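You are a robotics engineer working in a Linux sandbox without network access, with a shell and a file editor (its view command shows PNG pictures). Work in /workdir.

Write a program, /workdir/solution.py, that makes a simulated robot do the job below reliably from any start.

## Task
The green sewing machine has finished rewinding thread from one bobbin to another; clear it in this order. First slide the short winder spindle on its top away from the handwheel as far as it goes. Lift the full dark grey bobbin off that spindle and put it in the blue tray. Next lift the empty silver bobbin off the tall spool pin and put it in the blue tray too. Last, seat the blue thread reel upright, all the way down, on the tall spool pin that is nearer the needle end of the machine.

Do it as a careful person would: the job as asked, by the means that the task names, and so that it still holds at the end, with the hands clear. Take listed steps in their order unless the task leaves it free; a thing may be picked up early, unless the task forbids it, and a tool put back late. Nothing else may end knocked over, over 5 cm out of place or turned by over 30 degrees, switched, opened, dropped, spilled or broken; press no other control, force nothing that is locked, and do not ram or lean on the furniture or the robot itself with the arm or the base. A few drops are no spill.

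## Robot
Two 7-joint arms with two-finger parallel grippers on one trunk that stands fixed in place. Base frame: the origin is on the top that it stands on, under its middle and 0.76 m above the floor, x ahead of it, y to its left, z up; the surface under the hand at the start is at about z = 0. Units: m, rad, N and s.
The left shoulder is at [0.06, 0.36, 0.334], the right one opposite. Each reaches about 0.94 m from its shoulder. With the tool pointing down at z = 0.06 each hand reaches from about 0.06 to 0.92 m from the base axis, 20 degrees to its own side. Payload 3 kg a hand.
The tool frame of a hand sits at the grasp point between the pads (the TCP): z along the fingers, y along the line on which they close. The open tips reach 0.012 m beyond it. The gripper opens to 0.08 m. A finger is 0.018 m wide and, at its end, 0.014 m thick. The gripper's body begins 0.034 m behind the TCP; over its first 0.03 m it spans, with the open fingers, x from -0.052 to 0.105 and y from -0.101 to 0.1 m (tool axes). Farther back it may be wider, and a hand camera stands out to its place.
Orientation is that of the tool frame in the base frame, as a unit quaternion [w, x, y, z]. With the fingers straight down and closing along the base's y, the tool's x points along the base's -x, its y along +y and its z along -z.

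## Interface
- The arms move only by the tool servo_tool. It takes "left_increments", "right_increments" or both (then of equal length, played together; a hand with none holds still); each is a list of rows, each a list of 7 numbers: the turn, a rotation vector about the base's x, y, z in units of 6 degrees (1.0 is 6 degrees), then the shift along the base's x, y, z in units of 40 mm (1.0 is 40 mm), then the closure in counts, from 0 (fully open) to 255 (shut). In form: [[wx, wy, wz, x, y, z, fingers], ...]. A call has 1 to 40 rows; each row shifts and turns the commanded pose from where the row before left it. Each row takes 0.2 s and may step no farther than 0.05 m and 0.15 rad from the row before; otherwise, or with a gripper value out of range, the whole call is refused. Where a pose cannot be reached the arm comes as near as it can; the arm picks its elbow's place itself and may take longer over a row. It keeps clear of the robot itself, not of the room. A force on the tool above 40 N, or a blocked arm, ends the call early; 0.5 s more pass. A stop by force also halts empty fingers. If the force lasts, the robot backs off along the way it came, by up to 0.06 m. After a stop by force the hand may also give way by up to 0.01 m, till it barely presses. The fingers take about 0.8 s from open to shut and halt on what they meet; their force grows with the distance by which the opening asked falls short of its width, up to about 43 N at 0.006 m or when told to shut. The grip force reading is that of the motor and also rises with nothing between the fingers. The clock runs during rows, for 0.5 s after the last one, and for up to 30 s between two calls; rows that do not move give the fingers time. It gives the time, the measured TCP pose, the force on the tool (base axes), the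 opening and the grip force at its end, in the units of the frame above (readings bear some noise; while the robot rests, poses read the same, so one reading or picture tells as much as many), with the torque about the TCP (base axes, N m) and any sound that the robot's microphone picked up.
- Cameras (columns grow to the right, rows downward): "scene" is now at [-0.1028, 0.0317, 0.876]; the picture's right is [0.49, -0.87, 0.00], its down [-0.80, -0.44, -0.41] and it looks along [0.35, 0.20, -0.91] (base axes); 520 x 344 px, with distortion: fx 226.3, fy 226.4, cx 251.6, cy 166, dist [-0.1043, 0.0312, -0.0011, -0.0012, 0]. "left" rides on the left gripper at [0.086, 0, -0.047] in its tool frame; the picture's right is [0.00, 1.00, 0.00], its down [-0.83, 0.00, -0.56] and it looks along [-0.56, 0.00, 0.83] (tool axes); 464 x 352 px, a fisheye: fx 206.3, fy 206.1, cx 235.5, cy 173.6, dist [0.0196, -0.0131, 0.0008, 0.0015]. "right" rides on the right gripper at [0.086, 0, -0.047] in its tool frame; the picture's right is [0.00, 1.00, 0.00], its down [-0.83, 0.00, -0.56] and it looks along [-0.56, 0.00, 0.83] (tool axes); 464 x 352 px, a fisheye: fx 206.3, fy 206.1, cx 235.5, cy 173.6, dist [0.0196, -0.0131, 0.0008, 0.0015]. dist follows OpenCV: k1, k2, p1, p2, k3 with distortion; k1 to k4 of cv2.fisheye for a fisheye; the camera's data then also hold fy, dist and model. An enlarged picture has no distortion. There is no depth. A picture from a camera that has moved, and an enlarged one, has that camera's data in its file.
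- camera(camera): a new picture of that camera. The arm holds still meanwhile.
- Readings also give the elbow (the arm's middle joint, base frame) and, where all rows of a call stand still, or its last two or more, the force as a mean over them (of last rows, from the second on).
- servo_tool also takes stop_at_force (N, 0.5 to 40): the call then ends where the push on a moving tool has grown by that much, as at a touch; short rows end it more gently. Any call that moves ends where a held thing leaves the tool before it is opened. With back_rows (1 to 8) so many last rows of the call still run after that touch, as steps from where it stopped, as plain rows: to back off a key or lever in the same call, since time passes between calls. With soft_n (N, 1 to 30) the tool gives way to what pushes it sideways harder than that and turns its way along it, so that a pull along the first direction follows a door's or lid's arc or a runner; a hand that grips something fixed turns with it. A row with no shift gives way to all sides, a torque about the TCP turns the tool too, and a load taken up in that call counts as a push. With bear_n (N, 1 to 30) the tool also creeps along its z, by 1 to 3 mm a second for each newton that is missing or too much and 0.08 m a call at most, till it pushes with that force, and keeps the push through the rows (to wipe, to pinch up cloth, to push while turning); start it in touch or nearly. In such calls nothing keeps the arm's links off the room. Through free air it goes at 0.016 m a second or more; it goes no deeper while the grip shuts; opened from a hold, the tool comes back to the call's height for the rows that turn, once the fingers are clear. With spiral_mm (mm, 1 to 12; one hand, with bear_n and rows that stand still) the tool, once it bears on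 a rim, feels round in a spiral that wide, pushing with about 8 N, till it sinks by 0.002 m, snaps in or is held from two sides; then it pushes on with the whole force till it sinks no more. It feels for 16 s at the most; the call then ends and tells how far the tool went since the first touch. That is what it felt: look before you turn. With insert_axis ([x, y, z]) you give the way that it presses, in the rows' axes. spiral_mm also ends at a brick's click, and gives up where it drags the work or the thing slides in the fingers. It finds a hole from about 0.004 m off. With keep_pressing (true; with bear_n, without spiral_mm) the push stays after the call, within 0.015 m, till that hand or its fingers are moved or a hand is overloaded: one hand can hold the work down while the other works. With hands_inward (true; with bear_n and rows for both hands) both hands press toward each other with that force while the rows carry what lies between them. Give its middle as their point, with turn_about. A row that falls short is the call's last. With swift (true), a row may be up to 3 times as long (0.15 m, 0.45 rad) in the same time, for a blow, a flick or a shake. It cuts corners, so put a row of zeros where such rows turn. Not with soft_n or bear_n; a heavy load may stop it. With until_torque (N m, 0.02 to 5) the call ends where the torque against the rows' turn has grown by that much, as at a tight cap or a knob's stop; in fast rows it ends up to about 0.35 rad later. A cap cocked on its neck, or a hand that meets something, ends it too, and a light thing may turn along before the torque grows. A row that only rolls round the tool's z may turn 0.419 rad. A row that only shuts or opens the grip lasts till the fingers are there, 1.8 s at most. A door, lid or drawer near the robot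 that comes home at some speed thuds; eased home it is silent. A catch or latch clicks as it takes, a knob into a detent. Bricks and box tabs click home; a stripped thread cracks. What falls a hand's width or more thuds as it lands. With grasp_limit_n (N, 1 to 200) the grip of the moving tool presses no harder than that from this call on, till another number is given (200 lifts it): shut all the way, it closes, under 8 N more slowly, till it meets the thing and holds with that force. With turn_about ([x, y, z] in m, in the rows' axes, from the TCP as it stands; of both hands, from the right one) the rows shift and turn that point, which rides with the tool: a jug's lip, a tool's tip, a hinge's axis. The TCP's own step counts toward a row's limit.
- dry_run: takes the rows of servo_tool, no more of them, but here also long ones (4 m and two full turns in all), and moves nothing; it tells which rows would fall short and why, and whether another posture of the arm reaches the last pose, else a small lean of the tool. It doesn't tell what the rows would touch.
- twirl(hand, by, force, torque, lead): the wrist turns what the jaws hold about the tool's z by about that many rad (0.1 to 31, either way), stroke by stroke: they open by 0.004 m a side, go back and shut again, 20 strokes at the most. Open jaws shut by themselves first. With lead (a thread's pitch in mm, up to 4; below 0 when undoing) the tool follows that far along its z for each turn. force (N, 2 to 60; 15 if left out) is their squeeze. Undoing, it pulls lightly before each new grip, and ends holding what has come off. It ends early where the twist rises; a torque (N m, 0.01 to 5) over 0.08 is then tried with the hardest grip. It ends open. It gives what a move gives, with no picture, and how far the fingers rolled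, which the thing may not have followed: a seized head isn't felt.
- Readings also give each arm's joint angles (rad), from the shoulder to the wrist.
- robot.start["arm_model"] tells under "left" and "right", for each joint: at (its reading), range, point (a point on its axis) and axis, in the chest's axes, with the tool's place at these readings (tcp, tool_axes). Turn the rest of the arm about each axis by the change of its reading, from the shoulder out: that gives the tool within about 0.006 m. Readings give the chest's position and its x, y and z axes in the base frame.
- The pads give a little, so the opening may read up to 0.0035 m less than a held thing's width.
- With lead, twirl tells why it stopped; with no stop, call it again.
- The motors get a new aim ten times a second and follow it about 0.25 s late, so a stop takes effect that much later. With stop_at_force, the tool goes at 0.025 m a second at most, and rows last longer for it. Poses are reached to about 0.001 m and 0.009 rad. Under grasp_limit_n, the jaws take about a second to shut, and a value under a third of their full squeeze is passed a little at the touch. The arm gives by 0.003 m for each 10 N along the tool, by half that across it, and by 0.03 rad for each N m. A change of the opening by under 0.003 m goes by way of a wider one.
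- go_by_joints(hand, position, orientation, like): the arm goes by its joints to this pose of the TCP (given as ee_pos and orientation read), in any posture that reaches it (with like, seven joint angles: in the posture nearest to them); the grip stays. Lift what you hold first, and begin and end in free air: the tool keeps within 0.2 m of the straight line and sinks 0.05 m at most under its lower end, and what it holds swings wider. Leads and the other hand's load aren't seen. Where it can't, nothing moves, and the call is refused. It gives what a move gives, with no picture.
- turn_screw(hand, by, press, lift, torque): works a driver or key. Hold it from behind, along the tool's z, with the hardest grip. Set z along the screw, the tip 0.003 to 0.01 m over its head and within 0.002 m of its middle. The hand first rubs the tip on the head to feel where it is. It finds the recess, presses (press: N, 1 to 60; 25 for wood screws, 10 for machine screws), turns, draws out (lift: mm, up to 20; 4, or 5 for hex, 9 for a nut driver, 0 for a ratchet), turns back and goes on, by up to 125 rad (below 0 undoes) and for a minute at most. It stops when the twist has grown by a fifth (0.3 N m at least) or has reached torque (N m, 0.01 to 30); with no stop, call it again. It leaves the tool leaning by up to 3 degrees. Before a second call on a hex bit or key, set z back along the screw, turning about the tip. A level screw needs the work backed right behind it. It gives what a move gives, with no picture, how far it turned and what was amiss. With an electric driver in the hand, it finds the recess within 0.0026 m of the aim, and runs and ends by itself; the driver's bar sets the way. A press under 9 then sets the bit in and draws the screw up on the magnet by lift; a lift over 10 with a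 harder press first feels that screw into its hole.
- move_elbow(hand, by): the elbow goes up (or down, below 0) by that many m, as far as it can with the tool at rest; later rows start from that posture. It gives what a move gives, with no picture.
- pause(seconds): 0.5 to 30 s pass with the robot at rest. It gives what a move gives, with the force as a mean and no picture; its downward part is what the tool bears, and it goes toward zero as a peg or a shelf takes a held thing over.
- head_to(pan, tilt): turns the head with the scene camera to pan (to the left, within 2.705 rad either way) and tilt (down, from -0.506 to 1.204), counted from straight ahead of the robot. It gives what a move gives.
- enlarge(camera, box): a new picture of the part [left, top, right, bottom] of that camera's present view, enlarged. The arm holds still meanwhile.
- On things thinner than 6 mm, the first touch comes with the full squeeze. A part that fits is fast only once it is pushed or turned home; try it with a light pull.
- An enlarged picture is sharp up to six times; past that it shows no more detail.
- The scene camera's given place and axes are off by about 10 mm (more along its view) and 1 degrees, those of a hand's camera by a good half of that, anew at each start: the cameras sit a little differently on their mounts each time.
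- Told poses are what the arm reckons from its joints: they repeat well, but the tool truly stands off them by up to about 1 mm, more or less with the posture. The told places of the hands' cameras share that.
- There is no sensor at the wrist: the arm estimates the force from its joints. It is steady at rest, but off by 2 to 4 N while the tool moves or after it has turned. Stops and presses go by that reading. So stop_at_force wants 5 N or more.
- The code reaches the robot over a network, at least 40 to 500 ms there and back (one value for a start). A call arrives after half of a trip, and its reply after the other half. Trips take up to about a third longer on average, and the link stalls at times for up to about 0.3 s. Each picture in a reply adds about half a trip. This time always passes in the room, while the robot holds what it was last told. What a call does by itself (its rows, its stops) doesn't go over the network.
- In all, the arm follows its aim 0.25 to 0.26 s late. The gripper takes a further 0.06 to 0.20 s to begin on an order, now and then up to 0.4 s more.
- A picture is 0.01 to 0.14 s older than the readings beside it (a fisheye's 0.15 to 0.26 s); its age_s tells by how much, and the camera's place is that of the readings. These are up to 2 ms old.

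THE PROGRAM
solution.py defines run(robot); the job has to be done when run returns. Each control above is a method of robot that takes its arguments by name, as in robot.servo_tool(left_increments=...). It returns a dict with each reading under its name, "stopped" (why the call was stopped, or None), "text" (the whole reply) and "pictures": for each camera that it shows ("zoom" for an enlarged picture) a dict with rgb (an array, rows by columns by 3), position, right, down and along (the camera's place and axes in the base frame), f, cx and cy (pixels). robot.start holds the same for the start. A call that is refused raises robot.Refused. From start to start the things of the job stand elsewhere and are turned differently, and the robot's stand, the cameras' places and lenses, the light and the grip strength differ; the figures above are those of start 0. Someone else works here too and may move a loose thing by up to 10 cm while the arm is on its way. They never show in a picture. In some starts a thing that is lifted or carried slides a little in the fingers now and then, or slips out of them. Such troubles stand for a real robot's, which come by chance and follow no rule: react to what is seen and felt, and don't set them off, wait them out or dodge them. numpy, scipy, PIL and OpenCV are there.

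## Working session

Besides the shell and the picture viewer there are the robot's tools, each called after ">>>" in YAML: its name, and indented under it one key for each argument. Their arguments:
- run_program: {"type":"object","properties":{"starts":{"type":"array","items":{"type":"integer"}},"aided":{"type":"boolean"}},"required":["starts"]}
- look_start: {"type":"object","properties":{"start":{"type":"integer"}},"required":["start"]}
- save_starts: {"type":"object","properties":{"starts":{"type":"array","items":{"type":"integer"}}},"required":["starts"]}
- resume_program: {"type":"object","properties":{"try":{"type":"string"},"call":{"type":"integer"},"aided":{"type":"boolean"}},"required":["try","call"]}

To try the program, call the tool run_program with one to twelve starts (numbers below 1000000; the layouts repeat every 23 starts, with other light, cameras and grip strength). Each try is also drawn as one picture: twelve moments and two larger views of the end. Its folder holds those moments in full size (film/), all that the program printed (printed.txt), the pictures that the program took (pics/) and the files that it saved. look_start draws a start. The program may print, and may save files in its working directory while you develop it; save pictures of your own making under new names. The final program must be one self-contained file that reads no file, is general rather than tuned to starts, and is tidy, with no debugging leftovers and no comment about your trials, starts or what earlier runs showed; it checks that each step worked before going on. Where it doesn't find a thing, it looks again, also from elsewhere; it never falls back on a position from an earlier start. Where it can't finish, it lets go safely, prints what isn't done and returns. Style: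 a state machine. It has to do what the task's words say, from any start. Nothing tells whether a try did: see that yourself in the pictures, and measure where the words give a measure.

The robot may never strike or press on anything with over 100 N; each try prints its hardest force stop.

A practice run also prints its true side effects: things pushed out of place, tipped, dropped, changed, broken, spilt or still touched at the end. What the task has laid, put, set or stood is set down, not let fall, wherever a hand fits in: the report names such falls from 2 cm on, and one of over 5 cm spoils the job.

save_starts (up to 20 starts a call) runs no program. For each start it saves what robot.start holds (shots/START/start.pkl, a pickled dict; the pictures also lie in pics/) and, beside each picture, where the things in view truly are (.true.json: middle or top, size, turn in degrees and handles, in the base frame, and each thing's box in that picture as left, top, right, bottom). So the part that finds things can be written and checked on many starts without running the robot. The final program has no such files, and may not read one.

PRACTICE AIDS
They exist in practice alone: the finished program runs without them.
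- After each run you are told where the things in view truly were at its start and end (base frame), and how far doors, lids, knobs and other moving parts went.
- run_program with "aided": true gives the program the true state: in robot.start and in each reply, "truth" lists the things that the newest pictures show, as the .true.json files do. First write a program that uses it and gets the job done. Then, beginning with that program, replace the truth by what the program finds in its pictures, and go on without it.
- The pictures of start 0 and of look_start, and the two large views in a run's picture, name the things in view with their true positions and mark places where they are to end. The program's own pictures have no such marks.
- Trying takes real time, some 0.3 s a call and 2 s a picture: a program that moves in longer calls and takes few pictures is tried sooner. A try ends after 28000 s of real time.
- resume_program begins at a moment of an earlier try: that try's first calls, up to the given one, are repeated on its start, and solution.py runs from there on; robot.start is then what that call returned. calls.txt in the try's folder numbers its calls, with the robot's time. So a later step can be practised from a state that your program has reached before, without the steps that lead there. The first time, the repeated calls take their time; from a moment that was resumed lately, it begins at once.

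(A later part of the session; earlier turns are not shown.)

```bash
cd /workdir; sed -n '/stow_bobbin: the empty/,$p' runs/038_start303/log.txt | grep -vE "find_(deck|machine|tray|reel)|lean 34.0|-> None|shows_windows -> False|tray_contents" | head -46 | cut -c1-300; grep -B3 "stow_bobbin: the empty" runs/038_start303/log.txt | cut -c1-300
```

```text
## stow_bobbin: the empty bobbin is no longer between the fingers
[134.5] call 86 regroup w0.0/0.0801
[140.8] call 89 survey w0.0099/0.0801
[157.0] call 101 take_bobbin w0.0099/0.0801
  [164.9] approach left [0.3895 0.3508 0.296 ] yaw -0 lean 40.0 room 0.015 [-1.01 -0.4   0.92  2.18  0.16  1.91 -0.25]
    p26 find_bobbin -> [0.3877 0.3514 0.279 ] [0.43] 1.1s
[183.7] call 116 retrieve_bobbin w0.0156/0.0801
  [191.7] approach left [ 0.2433 -0.0337  0.15  ] yaw -76 lean 40.0 room 0.103 [ 0.31  0.56  0.92  2.06 -0.44  1.5   0.2 ]
    p38 find_bobbin -> [0.4632 0.4848 0.278 ] [0.41] 0.8s
    p39 find_bobbin -> [0.3621 0.1967 0.278 ] [0.53] 0.9s
    p43 find_bobbin -> [0.4176 0.4837 0.278 ] [0.46] 0.8s
    p44 find_bobbin -> [0.4475 0.5283 0.278 ] [0.56] 0.7s
    p47 find_bobbin -> [0.4477 0.5282 0.278 ] [0.56] 0.6s
    p51 find_bobbin -> [0.3014 0.1745 0.278 ] [0.52] 0.8s
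    p59 find_bobbin -> [0.1659 0.0649 0.    ] [0.46] 0.5s
    p60 find_bobbin -> [0.0559 0.2028 0.    ] [0.4] 0.4s
    p61 find_bobbin -> [0.4528 0.2917 0.    ] [0.56] 0.7s
    p63 find_bobbin -> [ 0.4288 -0.0173  0.    ] [0.56] 0.4s
    p64 find_bobbin -> [0.4796 0.2245 0.    ] [0.44] 0.4s
    p65 find_bobbin -> [0.3914 0.4869 0.    ] [0.64] 0.4s
    p66 find_bobbin -> [ 0.4989 -0.3333  0.    ] [0.62] 0.2s
    p67 find_bobbin -> [0.3619 0.185  0.    ] [0.39] 0.3s
    p69 find_bobbin -> [-0.0686  0.2868  0.    ] [0.43] 0.6s
    p71 find_bobbin -> [0.2732 0.1028 0.    ] [0.43] 0.3s
    p74 find_bobbin -> [0.3911 0.4542 0.    ] [0.51] 0.4s
    p76 find_bobbin -> [0.3866 0.287  0.    ] [0.55] 0.5s
    p78 find_bobbin -> [0.563  0.2548 0.    ] [0.63] 0.4s
    p79 find_bobbin -> [0.5771 0.2199 0.    ] [0.67] 0.3s
    p80 find_bobbin -> [0.0594 0.2027 0.    ] [0.43] 0.4s
    p82 find_bobbin -> [0.4528 0.2919 0.    ] [0.58] 0.4s
    p83 find_bobbin -> [0.1654 0.0656 0.    ] [0.42] 0.5s
    p85 find_bobbin -> [ 0.4291 -0.0171  0.    ] [0.62] 0.3s
    p86 find_bobbin -> [0.4806 0.2236 0.    ] [0.44] 0.3s
    p87 find_bobbin -> [0.3916 0.487  0.    ] [0.63] 0.3s
    p88 find_bobbin -> [0.3866 0.2868 0.    ] [0.53] 0.5s
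    p89 find_bobbin -> [0.3471 0.0713 0.    ] [0.47] 0.4s
    p90 find_bobbin -> [0.3897 0.4563 0.    ] [0.53] 0.4s
    p96 find_bobbin -> [0.3053 0.1757 0.    ] [0.48] 0.5s
    p106 find_bobbin -> [0.3539 0.286  0.    ] [0.39] 0.7s
    p108 find_bobbin -> [0.5601 0.2388 0.    ] [0.46] 0.4s
    p122 find_bobbin -> [0.3783 0.0608 0.    ] [0.89] 0.6s
    p122 shows_windows -> True [] 0.0s
  [329.9] approach right [0.3783 0.0608 0.017 ] yaw -50 lean 40.0 room 0.006 [0.47 0.41 0.31 2.25 0.98 0.71 0.79]
    p123 mount_error -> [ 0.0002 -0.0016 -0.0072  0.0002 -0.0056  0.0063] [0.79] 1.7s
    p124 find_bobbin -> [0.3797 0.0822 0.    ] [0.48] 1.1s
    servo_tool t 340.5 at [0.3785, 0.0823, 0.0711] F [-0.3, 2.1, 1.4] w 0.0402 stopped stopped in row 3 (right hand): the force on the tool passed its limit at 40 N (the readings are from after the stop); the commanded pose is now the measured one {'stops so far': '1, the hardest at 40 N'}
    p21 tray_contents -> 706 points [] 0.0s
    p20 find_reel -> [0.3559 0.0725 0.028 ] [0. 0. 1.] [0.91] 0.7s
    go_by_joints t 134.5 at [0.2299, 0.0377, 0.26] F [0.2, -1.4, -0.4] w 0.0 stopped stopped (left hand): the held thing left the tool; the commanded pose is now the measured one {'heard': 'thud', 'stopped (left hand)': 'the held thing left the tool; the commanded pose is now the measured one'}
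## stow_bobbin: the empty bobbin is no longer between the fingers
```

```bash
cd /workdir; python3 dev/lg.py '038_start[124567]*' | grep -v "find_reel None" | cut -c1-260
```

```text
== 038_start101 survey@0/0 slide@31/21 stow@60/37 take@90/57 stow@117/72 take@149/93 move@224/127 take@249/136 seat@285/153 press@317/169 withdraw@320/173
   low: mount_error=0.79 deck=0.85 tray=0.92 reel=0.94 bobbin=0.68 felt=0.91 held_reel=0.96 reel_height_on_pin=0.83
    [205.9] approach right [0.0532 0.0612 0.034 ] yaw 69 lean 47.0937871233978 room 0.007 [ 0.95  0.55  
    [237.7] approach right [0.34  0.06  0.034] yaw 30 lean 47.0937871233978 room 0.028 [0.61 0.69 0.31 1
== 038_start202 survey@0/0 slide@29/21 stow@53/37 take@78/57 stow@98/71 take@124/93 regroup@154/111 survey@160/114 take@178/129 seat@207/144 press@238/161 withdraw@242/166
   low: mount_error=0.82 deck=0.82 tray=0.94 reel=0.79 bobbin=0.52 felt=0.91 held_reel=0.96 reel_height_on_pin=0.92
    servo_tool t 154.2 at [0.0659, 0.2028, 0.0995] F [0.9, -1.0, -0.3] w 0.0 stopped stopped in row 16 (left hand): the held thing left the tool; the commanded pose is now the measured one {}
    ## take_reel: the thread reel is no longer between the fingers
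    p29 reel_height_on_pin None [0.25, 0.23, 0.19, 0.12, 0.12]
== 038_start404 survey@0/0 slide@38/29 stow@66/45 take@94/65 stow@119/80 take@148/101 seat@200/129 press@245/150 withdraw@249/155
   low: mount_error=0.85 deck=0.82 tray=0.98 reel=0.78 bobbin=0.67 felt=0.88 held_reel=0.98 reel_height_on_pin=1
    servo_tool t 240.2 at [0.3896, 0.3519, 0.317] F [-1.9, 1.1, -1.1] w 0.0266 stopped None {'the left tool went since the first touch': [-0.0013, -0.0004, -0.0599]}
== 038_start505 survey@0/0 slide@35/24 stow@64/40 take@96/60 stow@124/75 take@158/97 seat@197/115 press@235/132 withdraw@239/137
   low: mount_error=0.83 deck=0.8 tray=0.87 reel=0.88 bobbin=0.68 felt=0.88 held_reel=0.96 reel_height_on_pin=1
    servo_tool t 229.4 at [0.39, 0.3524, 0.3186] F [0.5, 0.3, 0.5] w 0.0282 stopped None {'the left tool went since the first touch': [0.0006, 0.0, -0.0579]}
== 038_start606 survey@0/0 slide@31/25 stow@56/41 take@83/61 stow@106/76 take@133/97 seat@178/122 press@213/140 withdraw@216/144
   low: mount_error=0.81 deck=0.71 tray=1 reel=0.79 bobbin=0.68 felt=0.91 held_reel=0.98 reel_height_on_pin=0.96
    servo_tool t 208.4 at [0.39, 0.3024, 0.3162] F [1.4, -1.4, -0.4] w 0.0278 stopped None {'the left tool went since the first touch': [-0.001, 0.0014, -0.0604]}
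== 038_start68 survey@0/0 slide@46/30 stow@76/46 take@107/66 stow@134/80 take@168/102 seat@206/120 press@242/137 withdraw@247/142
   low: mount_error=0.83 deck=0.73 tray=0.95 reel=0.83 bobbin=0.7 felt=0.88 held_reel=0.96 reel_height_on_pin=0.88
== 038_start707 survey@0/0 slide@32/25 stow@56/41 take@81/61 stow@104/76 take@131/97 move@169/116 take@188/123 seat@219/141 press@248/156 withdraw@251/161
   low: mount_error=0.88 deck=0.88 tray=0.98 reel=0.71 bobbin=0.62 felt=0.91 held_reel=0.97 reel_height_on_pin=0.94
```

```bash
cd /workdir; ls; ls dev src runs | head -100; wc -l src/*.py
```

```text
__pycache__
dev
pics
runs
shots
solution.py
src
start0
view
dev:
_lib.py
aid.py
c1.py
c2.pkl
c2.py
c3.py
c4.py
c5.py
c6.py
c7.py
c8.py
c9.py
cover.py
d1.py
drop1.py
drop2.py
drop3.py
ds.py
e1.py
e2.py
e3.py
e4.py
e5.py
emu.py
errors.pkl
errors2.pkl
force_across.py
harm.pkl
kin.py
layouts.json
lg.py
lib.py
meas.py
mk.sh
mont.py
nocal.py
o0
o1
off.py
onlyreel.py
p1.out
p1.py
p2.py
p3.py
probe.py
probe2.py
probe3.py
probe_rec.pkl
short.py
sph.py
spot.py
src_v1
src_v2
src_v3
src_v4
src_v5
src_v6
stub.py
t1.py
t2.py
t3.py
t4.py
t5.py
t6.py
t7.py
t8.py
t_harm.py
t_harm2.py
t_held.py
t_lying.py
t_lying2.py
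t_lying3.py
t_moved.py
t_plan.py
t_roll.py
t_speed.py
t_spots.py
t_stray.py
t_strip.py
t_tray.py
t_tray2.py
t_tray3.py
t_when.py
truth.py
v1.py
v2.py
v3.py
v4.py
v5.py

runs:
003_start0
004_start0
005_start0
006_start0
007_start0
008_start1
009_start0
010_start0
  119 src/a_head.py
  296 src/b_plan.py
  267 src/c_robot.py
  148 src/d1_fit.py
  232 src/d2_see.py
  620 src/e_job.py
 1682 total
```

```bash
cd /workdir; cat src/e_job.py
```

```text
# ---------------------------------------------------------------- the job

WINDER, FULL_BOBBIN, EMPTY_BOBBIN, REEL = "winder spindle", "full bobbin", "empty bobbin", "thread reel"
STEPS = {WINDER: "slide the winder spindle to its stop", FULL_BOBBIN: "put the full bobbin in the tray",
         EMPTY_BOBBIN: "put the empty bobbin in the tray", REEL: "seat the thread reel on its spool pin"}
# Where a bobbin's foot is in the machine's frame (the winder's halfway along its slot), and the yaw to grip it with.
BOBBIN_SEATS = {FULL_BOBBIN: (WINDER_ENGAGED + (0.0, WINDER_TRAVEL / 2, WINDER_SEAT_Z), -90),
                EMPTY_BOBBIN: (NEEDLE_PIN + SEAT_Z * UP, 0)}

HOME = {"left": np.array([-1.45, 0.2, 1.15, 1.6, -0.2, 1.6, 0.0]),
        "right": np.array([0.0, -0.3, 0.0, 1.8, 0.0, 1.6, 0.0])}
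TABLE_MIDDLE, TABLE_RADIUS = np.array([0.17, 0.07, 0.0]), 0.42
VANTAGES = [(0.24, 0.12, 0.42), (0.46, 0.0, 0.42), (0.56, 0.35, 0.44), (0.22, 0.45, 0.45)]
ALL_YAWS = np.arange(-180, 180, 10)
OVERHEAD_LEAN = 34
BOBBIN_LEAN = 40
STRAY_LEANS = (0, 20, 40, 52)
BOBBIN_GRIP_Z = 0.017
BOBBIN_OPENING = 0.04
BOBBIN_LIFT = 0.08
BOBBIN_AREA_MM2 = 320
DEEP_GRIP_Z = 0.034
HIGH_GRIP_Z = 0.044
REEL_OPENING = 0.046
REEL_LIFT = 0.07
SEATING_LEANS = (15, 25, 35, 45)
FETCHING_LEANS = (-15, 0, 15, 30, 45, 60, 70)
RAISING_LEAN = -20
LYING_LEANS = (-15, 0, 15, 30, 42, 50)
LYING_GRIP_Z = REEL_LYING_Z + 0.004
STATES_PER_STEP = 48
STATES_TO_GIVE_UP = 3


def tray_spots(tray, contents, load):
    """Ways to set a bobbin down in the tray (see choices), and a bonus for each. The fingers keep clear of the walls
    and of the contents, and places near an end are preferred, to leave room for more."""
    rim = [(BOBBIN_RADIUS * np.cos(angle), BOBBIN_RADIUS * np.sin(angle)) for angle in np.arange(0, 6.28, 0.5)]
    fingers = [(x, side * y) for side in (-1, 1) for x in (-0.014, -0.004, 0.007) for y in (0.012, 0.02, 0.028)]
    footprint = np.array(rim + fingers + [(0.013, side * y) for side in (-1, 1) for y in (0.02, 0.031)])
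    spots = np.array([(x, y) for x in np.arange(-0.02, 0.021, 0.002) for y in np.arange(-0.04, 0.041, 0.002)])
    taken = cKDTree(np.vstack([contents, (1.0, 1.0)]))
    options = []
    for yaw in ALL_YAWS:
        points = spots[:, None] + footprint @ Frame(0, 0, yaw).axes[:2, :2].T
        from_walls = (TRAY_FLOOR_HALF - np.abs(points)).min(axis=-1)
        clearance = np.minimum(from_walls, taken.query(points)[0] - 0.002).min(axis=1)
        clearance = np.where(taken.query(spots)[0] > BOBBIN_RADIUS, clearance, -0.02)
        bonus = 3 * np.minimum(clearance, 0.004) + 0.06 * np.abs(spots[:, 1])
        best = bonus.argmax()
        place = tray.outward((*spots[best], TRAY_FLOOR_Z + load.depth))
        options.append((*place, tray.yaw + yaw, load.lean, bonus[best]))
    options = np.array(options)
    options = options[options[:, 5] > options[:, 5].max() - 0.012]
    return options[:, :5], options[:, 5]


def reel_grip(reel, z, yaw, lean):
    """Where the TCP goes to grip the reel at this height and in this attitude, and the load that the hand then has.
    A lying reel is gripped end to end or near one end. At the raising lean a quarter turn then stands it up;
    at any other it can only be laid down elsewhere."""
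    def standing(lean, depth):
        return Load(REEL, REEL_RADIUS, lean, depth, slack=REEL_HEIGHT - depth + 0.014,
                    seatable=min(SEATING_LEANS) <= lean <= max(SEATING_LEANS))

    middle, ahead = at_height(reel.middle, z), Frame(0, 0, yaw).axes[:, 0]
    if reel.upright:
        return middle, standing(lean, z)
    if abs(ahead @ reel.axis) < 0.7:
        return middle, Load(REEL, REEL_HEIGHT / 2, lean, z)
    near_end = middle + (HIGH_GRIP_Z - REEL_HEIGHT / 2) * np.sign(lean * ahead @ reel.axis) * reel.axis
    return near_end, standing(lean + 90, HIGH_GRIP_Z) if lean == RAISING_LEAN else Load(REEL, REEL_RADIUS, lean, z)


class Job:
    """The state machine. A state is a method that returns the next state, or raises Setback."""

    def __init__(self, robot):
        self.link = Link(robot)
        self.left, self.right = Arm(self.link, "left"), Arm(self.link, "right")
        self.scene = Camera(self.link, "scene")
        self.machine = self.tray = self.tray_seen_by = self.tray_stock = self.reel = self.last_lifted = None
        self.to_do, self.skipped, self.states_spent = list(STEPS), [], 0

    def run(self):
        state = self.survey
        while state and self.states_spent < STATES_PER_STEP + STATES_TO_GIVE_UP:
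            self.states_spent += 1
            if self.states_spent > STATES_PER_STEP:
                state = self.give_up
            try:
                state = state()
            except (Setback, ValueError, IndexError) as setback:
                print(f"{state.__name__}: {setback}")
                state = self.regroup
        for step in self.skipped + self.to_do:
            print(f"not done: {STEPS[step]}")

    @property
    def carrier(self):
        return next((arm for arm in (self.left, self.right) if arm.load), None)

    def other(self, arm):
        return self.right if arm is self.left else self.left

    def next_step(self):
        arm = self.carrier
        if arm and arm.load.name != REEL:
            return self.stow_bobbin
        if arm:
            return self.seat_reel if arm is self.left and arm.load.seatable else self.move_reel
        if not self.to_do:
            return self.withdraw
        return {WINDER: self.slide_winder, REEL: self.take_reel}.get(self.to_do[0], self.take_bobbin)

    def step_done(self):
        print(f"done: {STEPS[self.to_do.pop(0)]}")
        self.states_spent = 0
        return self.next_step

    # ------------------------------------------------------------ getting about

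    def planner(self, arm, riding=np.empty((0, 4)), mind_reel=True):
        """A planner for what is known now. `riding` are balls that stand for the fingers and their load."""
        other = self.other(arm)
        centres, radii = other.chain.balls(other.joints[None], np.vstack([HAND_BALLS, finger_balls(0.08)]))
        return Planner(arm.chain, riding, other.chain, (centres[0], radii), self.machine, self.tray,
                       self.reel if mind_reel else None)

    def go_to_posture(self, arm, goal):
        """Rises into roomy space, and goes by the joints to the goal or above it. Tells whether a way was found."""
        planner = self.planner(arm, arm.riding)
        (rise, start), (_, above) = planner.way_up(arm.joints), planner.way_up(goal)
        if min(np.abs(arm.joints - posture).max() for posture in (goal, above)) < 0.08:
            return True
        path = planner.path(start, above)
        if path and rise:
            arm.glide(arm.position + rise * UP, arm.axes)
        for _ in range(25):
            if path and not planner.free(arm.joints, path[0], planner.margin(arm.joints, above) - 0.005):
                path = planner.path(arm.joints, above)
            if not path:
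                break
            if arm.travel(path[0]):
                path.pop(0)
                if not path:
                    return True
        return False

    def go_home(self, *arms):
        for arm in arms:
            if not self.go_to_posture(arm, HOME[arm.side]):
                raise Setback(f"no clear way home for the {arm.side} arm")

    def approach(self, arm, reaches, tries=4):
        """Brings the hand above the place of the first of the reaches that proves workable; gives it, or None."""
        tried = []
        for reach in reaches:
            if len(tried) == tries:
                break
            if any(np.abs(reach.entry - other).max() < 0.5 for other in tried):
                continue
            tried.append(reach.entry)
            if self.go_to_posture(arm, reach.entry) and arm.can_shift(reach.place - arm.position):
                arm.glide(reach.place + reach.rise * UP, reach.axes)
                return reach
        return None

    def must_approach(self, arm, reaches):
        reach = self.approach(arm, reaches)
        if not reach:
            raise Setback(f"no clear way to the place for the {arm.side} arm")
        return reach

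    def approach_with_either(self, reaches_of):
        """Approaches with the arm whose reaches have more room, or else with the other. Gives the arm and its reach,
        or None."""
        self.go_home(self.right, self.left)
        plans = [(arm, reaches_of(arm)) for arm in (self.left, self.right)]
        for arm, reaches in sorted(plans, key=lambda plan: -plan[1][0].room if plan[1] else 0.0):
            self.go_home(self.other(arm))
            if reach := self.approach(arm, reaches, 3):
                self.calibrate(arm)
                return arm, reach
        return None

    def over_machine(self, place, yaw, lean, rise):
        """Brings the left hand `rise` above a place given in the machine's frame."""
        options = choices(self.machine.outward(place), [self.machine.yaw + yaw], [lean])
        return self.must_approach(self.left, self.planner(self.left).reaches(self.left.joints, options, rise))

    def hover(self, arm, options):
        """Brings the hand to one of the options, to look from there."""
        return self.approach(arm, self.planner(arm, arm.riding).reaches(arm.joints, options, 0.0))

    def get_clear(self):
        """Lets go of whatever isn't being carried, and raises the hands that are low."""
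        for arm in (self.left, self.right):
            for _ in range(2):
                if arm.closure == 255 and not arm.load:
                    arm.open(min(arm.opening + 0.01, 0.08))
                rise = min(0.08, 0.42 - arm.position[2])
                if rise < 0.01 or not arm.can_shift(rise * UP) or not arm.shift(rise * UP, 0.005, stop_at_force=15):
                    break
                arm.load = None

    def regroup(self):
        self.get_clear()
        return self.survey

    def withdraw(self):
        self.go_home(self.right, self.left)

    def give_up(self):
        self.get_clear()
        if self.carrier:
            self.put_on_table(self.carrier, self.free_spots(self.carrier.load.depth))
        self.withdraw()

    # ------------------------------------------------------------ looking

    def calibrate(self, arm):
        """Finds how the hand's camera really sits, from a picture of the fingers."""
        camera = arm.camera
        for opening in (0.03, 0.04, 0.02):
            if not camera.calibrated:
                arm.open(opening)
                picture = camera.close_up(arm.position, opening / 2 + 0.03)
                error = mount_error(picture, arm.position, arm.axes, arm.opening)
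                if error is not None:
                    camera.error, camera.calibrated = error, True
        if not camera.calibrated:
            raise Setback(f"the {arm.side} camera can't make out the fingers")

    def table_views(self):
        """Views of the table, the head's first and then the left hand's from several places. A view is a camera,
        its picture, and the middle and radius of the ground to be searched in it."""
        yield self.scene, self.scene.zoom(TABLE_MIDDLE, TABLE_RADIUS - 0.1), TABLE_MIDDLE, TABLE_RADIUS
        yield self.scene, self.scene.wide(), TABLE_MIDDLE, TABLE_RADIUS
        for place in VANTAGES:
            if self.hover(self.left, choices(place, np.arange(-120, 31, 30), [OVERHEAD_LEAN])):
                yield self.left.camera, self.left.camera.wide(), at_height(place, 0.0), TABLE_RADIUS - 0.1

    def spot_reel(self, camera, picture, middle, radius):
        """Looks closely at each place of a view that may be the reel. Reels among the other things don't count."""
        for place in reel_candidates(picture, middle, radius):
            if all(box_distance(self.machine.inward(place), *box) > 0 for box in CLUTTER_BOXES):
                reel = find_reel(camera.zoom(place + 0.01 * UP, 0.055), place, 0.02)
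                if reel:
                    return reel
        return None

    def look_for_machine(self):
        arm = self.left
        self.link.call("head_to", pan=0.3, tilt=1.2)
        for camera in (self.scene, arm.camera, self.right.camera):
            middle = find_machine(camera.wide())
            if middle is not None:
                break
        else:
            raise Setback("the machine is not to be seen")
        yaw = 0.0
        for height in (0.46, 0.44, 0.5):
            place = Frame(*middle[:2], yaw).outward((0.045, 0.0, height))
            if not self.hover(arm, choices(place, [yaw], [OVERHEAD_LEAN])):
                continue
            self.calibrate(arm)
            machine = find_deck(arm.camera.wide(), middle)
            if machine:
                self.machine, middle, yaw = machine, machine.outward(DECK_MIDDLE), machine.yaw
                if abs(machine.inward(arm.camera.place()[0])[0] - DECK_MIDDLE[0]) < 0.02:
                    return
        raise Setback("the machine's top is not made out")

    def survey(self):
        """Finds the machine, the tray and the reel, or sees that they are still in their places."""
        self.go_home(self.right, self.left)
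        self.look_for_machine()
        if self.to_do == [REEL] and not self.carrier and self.reel_height() is not None:
            return self.press_reel_home
        self.go_home(self.left)
        for view in self.table_views():
            tray = find_tray(*view[1:])
            if tray:
                self.tray, self.tray_seen_by = tray, view[0]
                if not (self.carrier and self.carrier.load.name == REEL):
                    self.reel = self.spot_reel(*view) or self.reel
                if self.tray_stock is None:
                    self.look_into_tray(self.left)
                return self.next_step
        raise Setback("the tray is not to be seen")

    # ------------------------------------------------------------ the bobbins

    def grip_bobbin(self, arm, reach, foot, radius):
        """From above the reach's place, looks for the bobbin and grips it. Gives its foot, or None without a grip."""
        def look_from(offset, radius):
            arm.glide(foot + BOBBIN_GRIP_Z * UP + offset, reach.axes)
            return find_bobbin(arm.camera.zoom(foot + BOBBIN_HEIGHT * UP, radius + 0.022), foot, radius)

        arm.open(BOBBIN_OPENING)
        looks = (look_from((aside, aside, reach.rise), radius) for aside in (0.0, 0.025, -0.025))
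        foot = next((seen for seen in looks if seen is not None), None)
        if foot is None:
            return None
        arm.glide(foot + (BOBBIN_GRIP_Z + reach.rise) * UP, reach.axes)
        closer = look_from(0.02 * UP, 0.006)
        foot = foot if closer is None else closer
        arm.glide(foot + (BOBBIN_GRIP_Z + 0.02) * UP, reach.axes)
        arm.move(foot + BOBBIN_GRIP_Z * UP, reach.axes, 0.005, stop_at_force=10)
        if arm.position[2] < foot[2] + BOBBIN_GRIP_Z + 0.005 and arm.grip(BOBBIN_RADIUS):
            return foot
< truncated lines 315-339 >
...n
        raise Setback("the winder spindle is short of its stop")

    def take_bobbin(self):
        name = self.to_do[0]
        if self.grip_seated_bobbin(name) is not None:
            return self.lift_bobbin
        if name == self.last_lifted:
            return self.retrieve_bobbin
        raise Setback(f"the {name} is not gripped on its seat")

    def lift_bobbin(self):
        self.last_lifted = self.to_do[0]
        self.left.lift(Load(self.to_do[0], BOBBIN_RADIUS, BOBBIN_LEAN, BOBBIN_GRIP_Z), BOBBIN_LIFT)
        return self.stow_bobbin

    def spot_bobbin(self, camera, picture, middle, radius):
        """Looks closely at each place of a view that may be a bobbin, but for the tray and later steps' seats."""
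        later = [BOBBIN_SEATS[name][0] for name in self.to_do[1:] if name in BOBBIN_SEATS]
        for place in bobbin_candidates(picture, middle, radius):
            if (box_distance(self.tray.inward(place), *TRAY_BOX) > 0
                    and all(np.linalg.norm(self.machine.inward(place) - seat) > BOBBIN_RADIUS for seat in later)):
                close = camera.zoom(place + BOBBIN_HEIGHT * UP, 0.03)
                foot = find_bobbin(close, place, 0.006)
                if foot is not None and shows_windows(close, foot):
                    return foot
        return None

    def bobbin_views(self):
        """Views of where a dropped bobbin may lie: on the pin's tip, on the deck, on the table."""
        self.look_for_machine()
        picture = self.left.camera.wide()
        yield self.left.camera, picture, self.machine.outward(NEEDLE_PIN + (PIN_TOP_Z - 0.003) * UP), 0.008
        yield self.left.camera, picture, self.machine.outward(DECK_MIDDLE), 0.2
        self.go_home(self.left)
        yield from self.table_views()

    def retrieve_bobbin(self):
        """Picks up a bobbin that is no longer on its seat. One that is nowhere to be seen is given up."""
        name = self.to_do[0]
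        if self.tray_has_gained(self.left):
            return self.step_done()
        foot = next((foot for view in self.bobbin_views() if (foot := self.spot_bobbin(*view)) is not None), None)
        if foot is None:
            print(f"the {name} is not to be seen")
            self.skipped.append(self.to_do.pop(0))
            return self.next_step
        options = choices(foot + BOBBIN_GRIP_Z * UP, ALL_YAWS, STRAY_LEANS)
        fingers, bonus = finger_balls(BOBBIN_OPENING, 0.02), 0.01 * (options[:, 4] == BOBBIN_LEAN)
        found = self.approach_with_either(
            lambda arm: self.planner(arm, fingers).reaches(arm.joints, options, BOBBIN_LIFT, bonus))
        if not found:
            raise Setback(f"no clear way to the {name}")
        arm, reach = found
        if self.grip_bobbin(arm, reach, foot, 0.025) is None:
            raise Setback(f"the {name} is not gripped where it was seen")
        arm.lift(Load(name, BOBBIN_RADIUS, reach.lean, BOBBIN_GRIP_Z), BOBBIN_LIFT)
        return self.stow_bobbin

    def look_into_tray(self, arm):
        """Finds the tray anew from above, with the hand beside the line of sight, and notes what lies in it.
        Where the head's camera saw the tray last, the difference corrects that camera."""
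        for _ in range(3):
            was = self.tray
            options = [(*Frame(was.x, was.y, yaw).outward((0.055, 0.0, 0.15)), yaw, BOBBIN_LEAN)
                       for yaw in was.yaw + np.array([-110, -90, -70, 70, 90, 110])]
            if not self.hover(arm, np.array(options)):
                raise Setback("no clear way to above the tray")
            picture = arm.camera.wide()
            tray = find_tray(picture, (was.x, was.y), 0.25)
            if not tray:
                break
            shift = np.array([tray.x - was.x, tray.y - was.y, 0.0])
            if self.tray_seen_by is self.scene:
                self.scene.error[3:] += self.scene.place()[1] @ shift
                self.reel = self.reel and Reel(self.reel.middle + shift, self.reel.axis)
            self.tray, self.tray_seen_by = tray, arm.camera
            if np.linalg.norm(shift) < 0.02:
                self.tray_stock = tray_contents(arm.camera.zoom(tray.outward(0.01 * UP), 0.075), tray)
                return picture
        raise Setback("the tray is not where it was")

    def tray_has_gained(self, arm):
        """Whether there is a bobbin more in the tray than at the last look."""
        before = self.tray_stock
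        self.look_into_tray(arm)
        return len(self.tray_stock) > len(before) + BOBBIN_AREA_MM2 / 3

    def stow_bobbin(self):
        arm = self.carrier
        for _ in range(4):
            picture = self.look_into_tray(arm)
            self.reel = find_reel(picture, self.tray.outward(np.zeros(3)), 0.16) or self.reel
            options, bonus = tray_spots(self.tray, self.tray_stock, arm.load)
            reach = self.must_approach(arm, self.planner(arm).reaches(arm.joints, options, 0.04, bonus))
            tray = find_tray(arm.camera.wide(), reach.place, 0.1, self.tray)
            if tray and np.linalg.norm(tray.inward(reach.place) - self.tray.inward(reach.place)) < 0.004:
                break
        else:
            raise Setback("the tray does not stay in its place")
        arm.set_down(reach, 0.026)
        if not self.tray_has_gained(arm):
            raise Setback(f"the {self.to_do[0]} is not seen in the tray")
        self.go_home(self.right)
        return self.step_done()

    # ------------------------------------------------------------ the reel

    def reel_reaches(self, arm, heights, yaws, leans, least_room):
        """Ways to grip the reel. Of the heights the first is preferred, and of the yaws those square to it."""
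        reel = self.reel
        options = np.array([(*reel_grip(reel, z, yaw, lean)[0], yaw, lean)
                            for z in heights for yaw in yaws for lean in leans])
        fingers = finger_balls(reel_grip(reel, *options[0, 2:])[1].opening, 0.005 if reel.upright else 0.018)
        askew = np.abs(np.sin(2 * np.radians(options[:, 3] - reel.yaw)))
        bonus, play = (0.008 * (options[:, 2] == heights[0]), 4) if reel.upright else (-0.008 * askew, 0)
        planner = self.planner(arm, fingers, mind_reel=False)
        return planner.reaches(arm.joints, options, REEL_LIFT, bonus, play, least_room)

    def approach_reel(self):
        """Prefers the grip that leads soonest to seating the reel, unless it is cramped. Gives an arm and its reach."""
        if self.reel.upright:
            if reaches := self.reel_reaches(self.left, (DEEP_GRIP_Z, HIGH_GRIP_Z), ALL_YAWS, SEATING_LEANS, 0.01):
                self.go_home(self.right)
                if reach := self.approach(self.left, reaches, 2):
                    return self.left, reach
            grips = [((DEEP_GRIP_Z, HIGH_GRIP_Z), ALL_YAWS, FETCHING_LEANS)]
        else:
            across = self.reel.yaw + np.add.outer([0, 180], [-20, -10, 0, 10, 20]).ravel()
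            end_to_end = self.reel.yaw + np.add.outer([-90, 90], [-10, 0, 10]).ravel()
            grips = [([LYING_GRIP_Z], *grip)
                     for grip in ((across, [RAISING_LEAN]), (across, LYING_LEANS), (end_to_end, LYING_LEANS))]
        for least_room in (LEAST_ROOM, SNUG_ROOM):
            for grip in grips:
                if found := self.approach_with_either(lambda arm: self.reel_reaches(arm, *grip, least_room)):
                    return found
        raise Setback("no clear way to the reel")

    def look_at_reel(self, arm, radius):
        """The reel as the hand sees it, if it is within `radius` of where it was."""
        was = self.reel
        picture = arm.camera.zoom(was.middle + 0.01 * UP, radius + 0.04)
        return find_reel(picture, was.middle, radius, expect_lying=not was.upright)

    def look_round_for_reel(self, arm):
        """Looks round where the reel was. As a finger may hide it, the second look is from higher up with them shut."""
        middle, opening = self.reel.middle, arm.opening
        reel = self.spot_reel(arm.camera, arm.camera.wide(), middle, 0.15)
        if not reel:
            arm.open(0.004)
            arm.glide(arm.position + self.planner(arm, arm.riding).way_up(arm.joints)[0] * UP, arm.axes)
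            reel = self.spot_reel(arm.camera, arm.camera.wide(), middle, 0.15)
            arm.open(opening)
        return reel

    def take_reel(self):
        self.go_home(self.right, self.left)
        self.reel = next((reel for view in self.table_views() if (reel := self.spot_reel(*view))), None)
        if not self.reel:
            raise Setback("the reel is not to be seen")
        for _ in range(4):
            arm, reach = self.approach_reel()
            was, grip = self.reel, (reach.place[2], reach.yaw, reach.lean)
            arm.open(reel_grip(was, *grip)[1].opening)
            self.reel = self.look_at_reel(arm, 0.028) or self.look_round_for_reel(arm)
            if not self.reel:
                raise Setback("the reel is no longer where it was")
            if length(self.reel.middle - was.middle) < 0.008 and abs(self.reel.axis @ was.axis) > 0.99:
                return self.grip_reel(arm, grip, reach.axes)
        raise Setback("the reel does not stay in its place")

    def grip_reel(self, arm, grip, axes):
        """From above the reel, takes a closer look, grips it and lifts it."""
        above = (REEL_HEIGHT + 0.023 - grip[0] if self.reel.upright else 0.04) * UP
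        arm.glide(reel_grip(self.reel, *grip)[0] + above, axes)
        reel = self.look_at_reel(arm, 0.01)
        if not reel or reel.upright != self.reel.upright:
            raise Setback("the reel is no longer where it was")
        self.reel = reel
        place, load = reel_grip(reel, *grip)
        arm.glide(place + above, axes)
        if arm.move(place, axes, 0.005, stop_at_force=8) and arm.position[2] > place[2] + 0.004:
            raise Setback("the fingers met something above the reel")
        if not arm.grip(load.radius):
            raise Setback("the fingers have not closed on the reel")
        self.reel = None
        arm.lift(load, REEL_LIFT)
        return self.next_step

    def free_spots(self, z):
        """Places at this height in front of the robot, with room on the table under them."""
        spots = np.array([(x, y, z) for x in np.arange(0.12, 0.35, 0.02) for y in np.arange(-0.02, 0.25, 0.02)])
        free = box_distance(self.tray.inward(spots)[:, :2], -TRAY_HALF, TRAY_HALF) > 0.055
        for box in MACHINE_BOXES:
            free &= box_distance(self.machine.inward(spots), *box) > 0.04
        if self.reel:
            free &= np.linalg.norm((spots - self.reel.middle)[:, :2], axis=1) > 0.07
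        return spots[free]

    def put_on_table(self, arm, spots):
        planner = self.planner(arm, finger_balls(arm.load.opening, 0.018))
        reach = self.must_approach(arm, planner.reaches(arm.joints, choices(spots, ALL_YAWS, [arm.load.lean]), 0.07))
        arm.set_down(reach, arm.load.opening)
        return reach.place

    def move_reel(self):
        """Puts the reel down where the left hand has room for a grip that is fit for seating it."""
        arm = self.carrier
        left = Planner(self.left.chain, finger_balls(REEL_OPENING), self.right.chain, (np.ones((1, 3)), np.zeros(1)),
                       self.machine, self.tray, None)
        options = choices(self.free_spots(DEEP_GRIP_Z), np.arange(-130, 1, 10), SEATING_LEANS)
        good = left.reaches(HOME["left"], options, REEL_LIFT)
        if not good:
            raise Setback("no place is free for the reel")
        enough = min(good[0].room, ROOMY) - 0.003
        spots = [at_height(reach.place, arm.load.depth) for reach in good if reach.room > enough]
        self.reel = Reel(at_height(self.put_on_table(arm, np.unique(spots, axis=0)), REEL_HEIGHT / 2), UP)
        return self.take_reel

    def seat_reel(self):
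        """Sees the reel's foot and the pin in one pose, brings the one over the other and feels the reel down."""
        arm, load, back = self.left, self.left.load, self.machine.axes[:, 0]
        reach = self.over_machine(NEEDLE_PIN + (SEAT_Z + load.depth) * UP, 0, load.lean, 0.11)
        pin = self.machine.outward(NEEDLE_PIN)
        arm.glide(arm.position + 0.035 * back, reach.axes)
        for offset in (0.035, 0.05):
            arm.glide(at_height(pin, PIN_TOP_Z + load.depth + 0.02) + offset * back, reach.axes)
            felt = find_felt(arm.camera.close_up(at_height(pin, SEAT_Z), 0.03), pin)
            reel = find_held_reel(arm.camera.close_up(arm.position - 0.012 * UP, 0.042),
                                  arm.position + (REEL_HEIGHT - load.depth) * UP)
            if reel and felt is not None:
                break
        else:
            load.seatable = bool(reel)
            raise Setback("the reel and the pin are not both made out")
        foot = (reel.foot - arm.position) @ arm.axes
        axes = Rotation.from_rotvec(np.cross(reel.axis, UP)).as_matrix() @ arm.axes

        def foot_z():
            return (arm.position + arm.axes @ foot)[2]

        if foot_z() < PIN_TOP_Z + 0.012:
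            arm.glide(arm.position + (PIN_TOP_Z + 0.012 - foot_z()) * UP, arm.axes)
        for height in (0.012, 0.005, 0.004):
            arm.glide(at_height(felt, PIN_TOP_Z + height) - axes @ foot, axes)
        if arm.shift(-0.014 * UP, 0.001, stop_at_force=6):
            arm.servo([np.zeros(6)] * 3, bear_n=6, spiral_mm=4, insert_axis=[0, 0, -1])
        if foot_z() > PIN_TOP_Z - 0.005:
            load.seatable = False
            raise Setback("the pin has not found the reel's hole")
        for _ in range(3):
            if foot_z() > SEAT_Z + 0.002:
                arm.shift((SEAT_Z - 0.006 - foot_z()) * UP, 0.003, stop_at_force=8)
        arm.open(REEL_OPENING)
        arm.shift(0.08 * UP, 0.01)
        return self.press_reel_home

    def reel_height(self):
        pin = self.machine.outward(NEEDLE_PIN)
        return reel_height_on_pin(self.left.camera.zoom(at_height(pin, SEAT_Z + REEL_HEIGHT), 0.04), pin)

    def press_reel_home(self):
        """Sees whether the reel is all the way down on the pin, and pushes it down if it is not."""
        arm = self.left
        arm.open(REEL_OPENING)
        for tolerance in (0.003, 0.005, 0.005):
            reach = self.over_machine(NEEDLE_PIN + (SEAT_Z + HIGH_GRIP_Z) * UP, 0, OVERHEAD_LEAN, 0.09)
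            height = self.reel_height()
            if height is None:
                raise Setback("the reel is not seen on the pin")
            if height < tolerance:
                return self.step_done()
            if arm.move(reach.place + height * UP, reach.axes, 0.005, stop_at_force=10) or not arm.grip(REEL_RADIUS):
                break
            arm.shift(-(height + 0.005) * UP, 0.002, stop_at_force=12)
            arm.open(REEL_OPENING)
            arm.shift(0.08 * UP, 0.01)
        raise Setback("the reel is not all the way down")


def run(robot):
    Job(robot).run()
```

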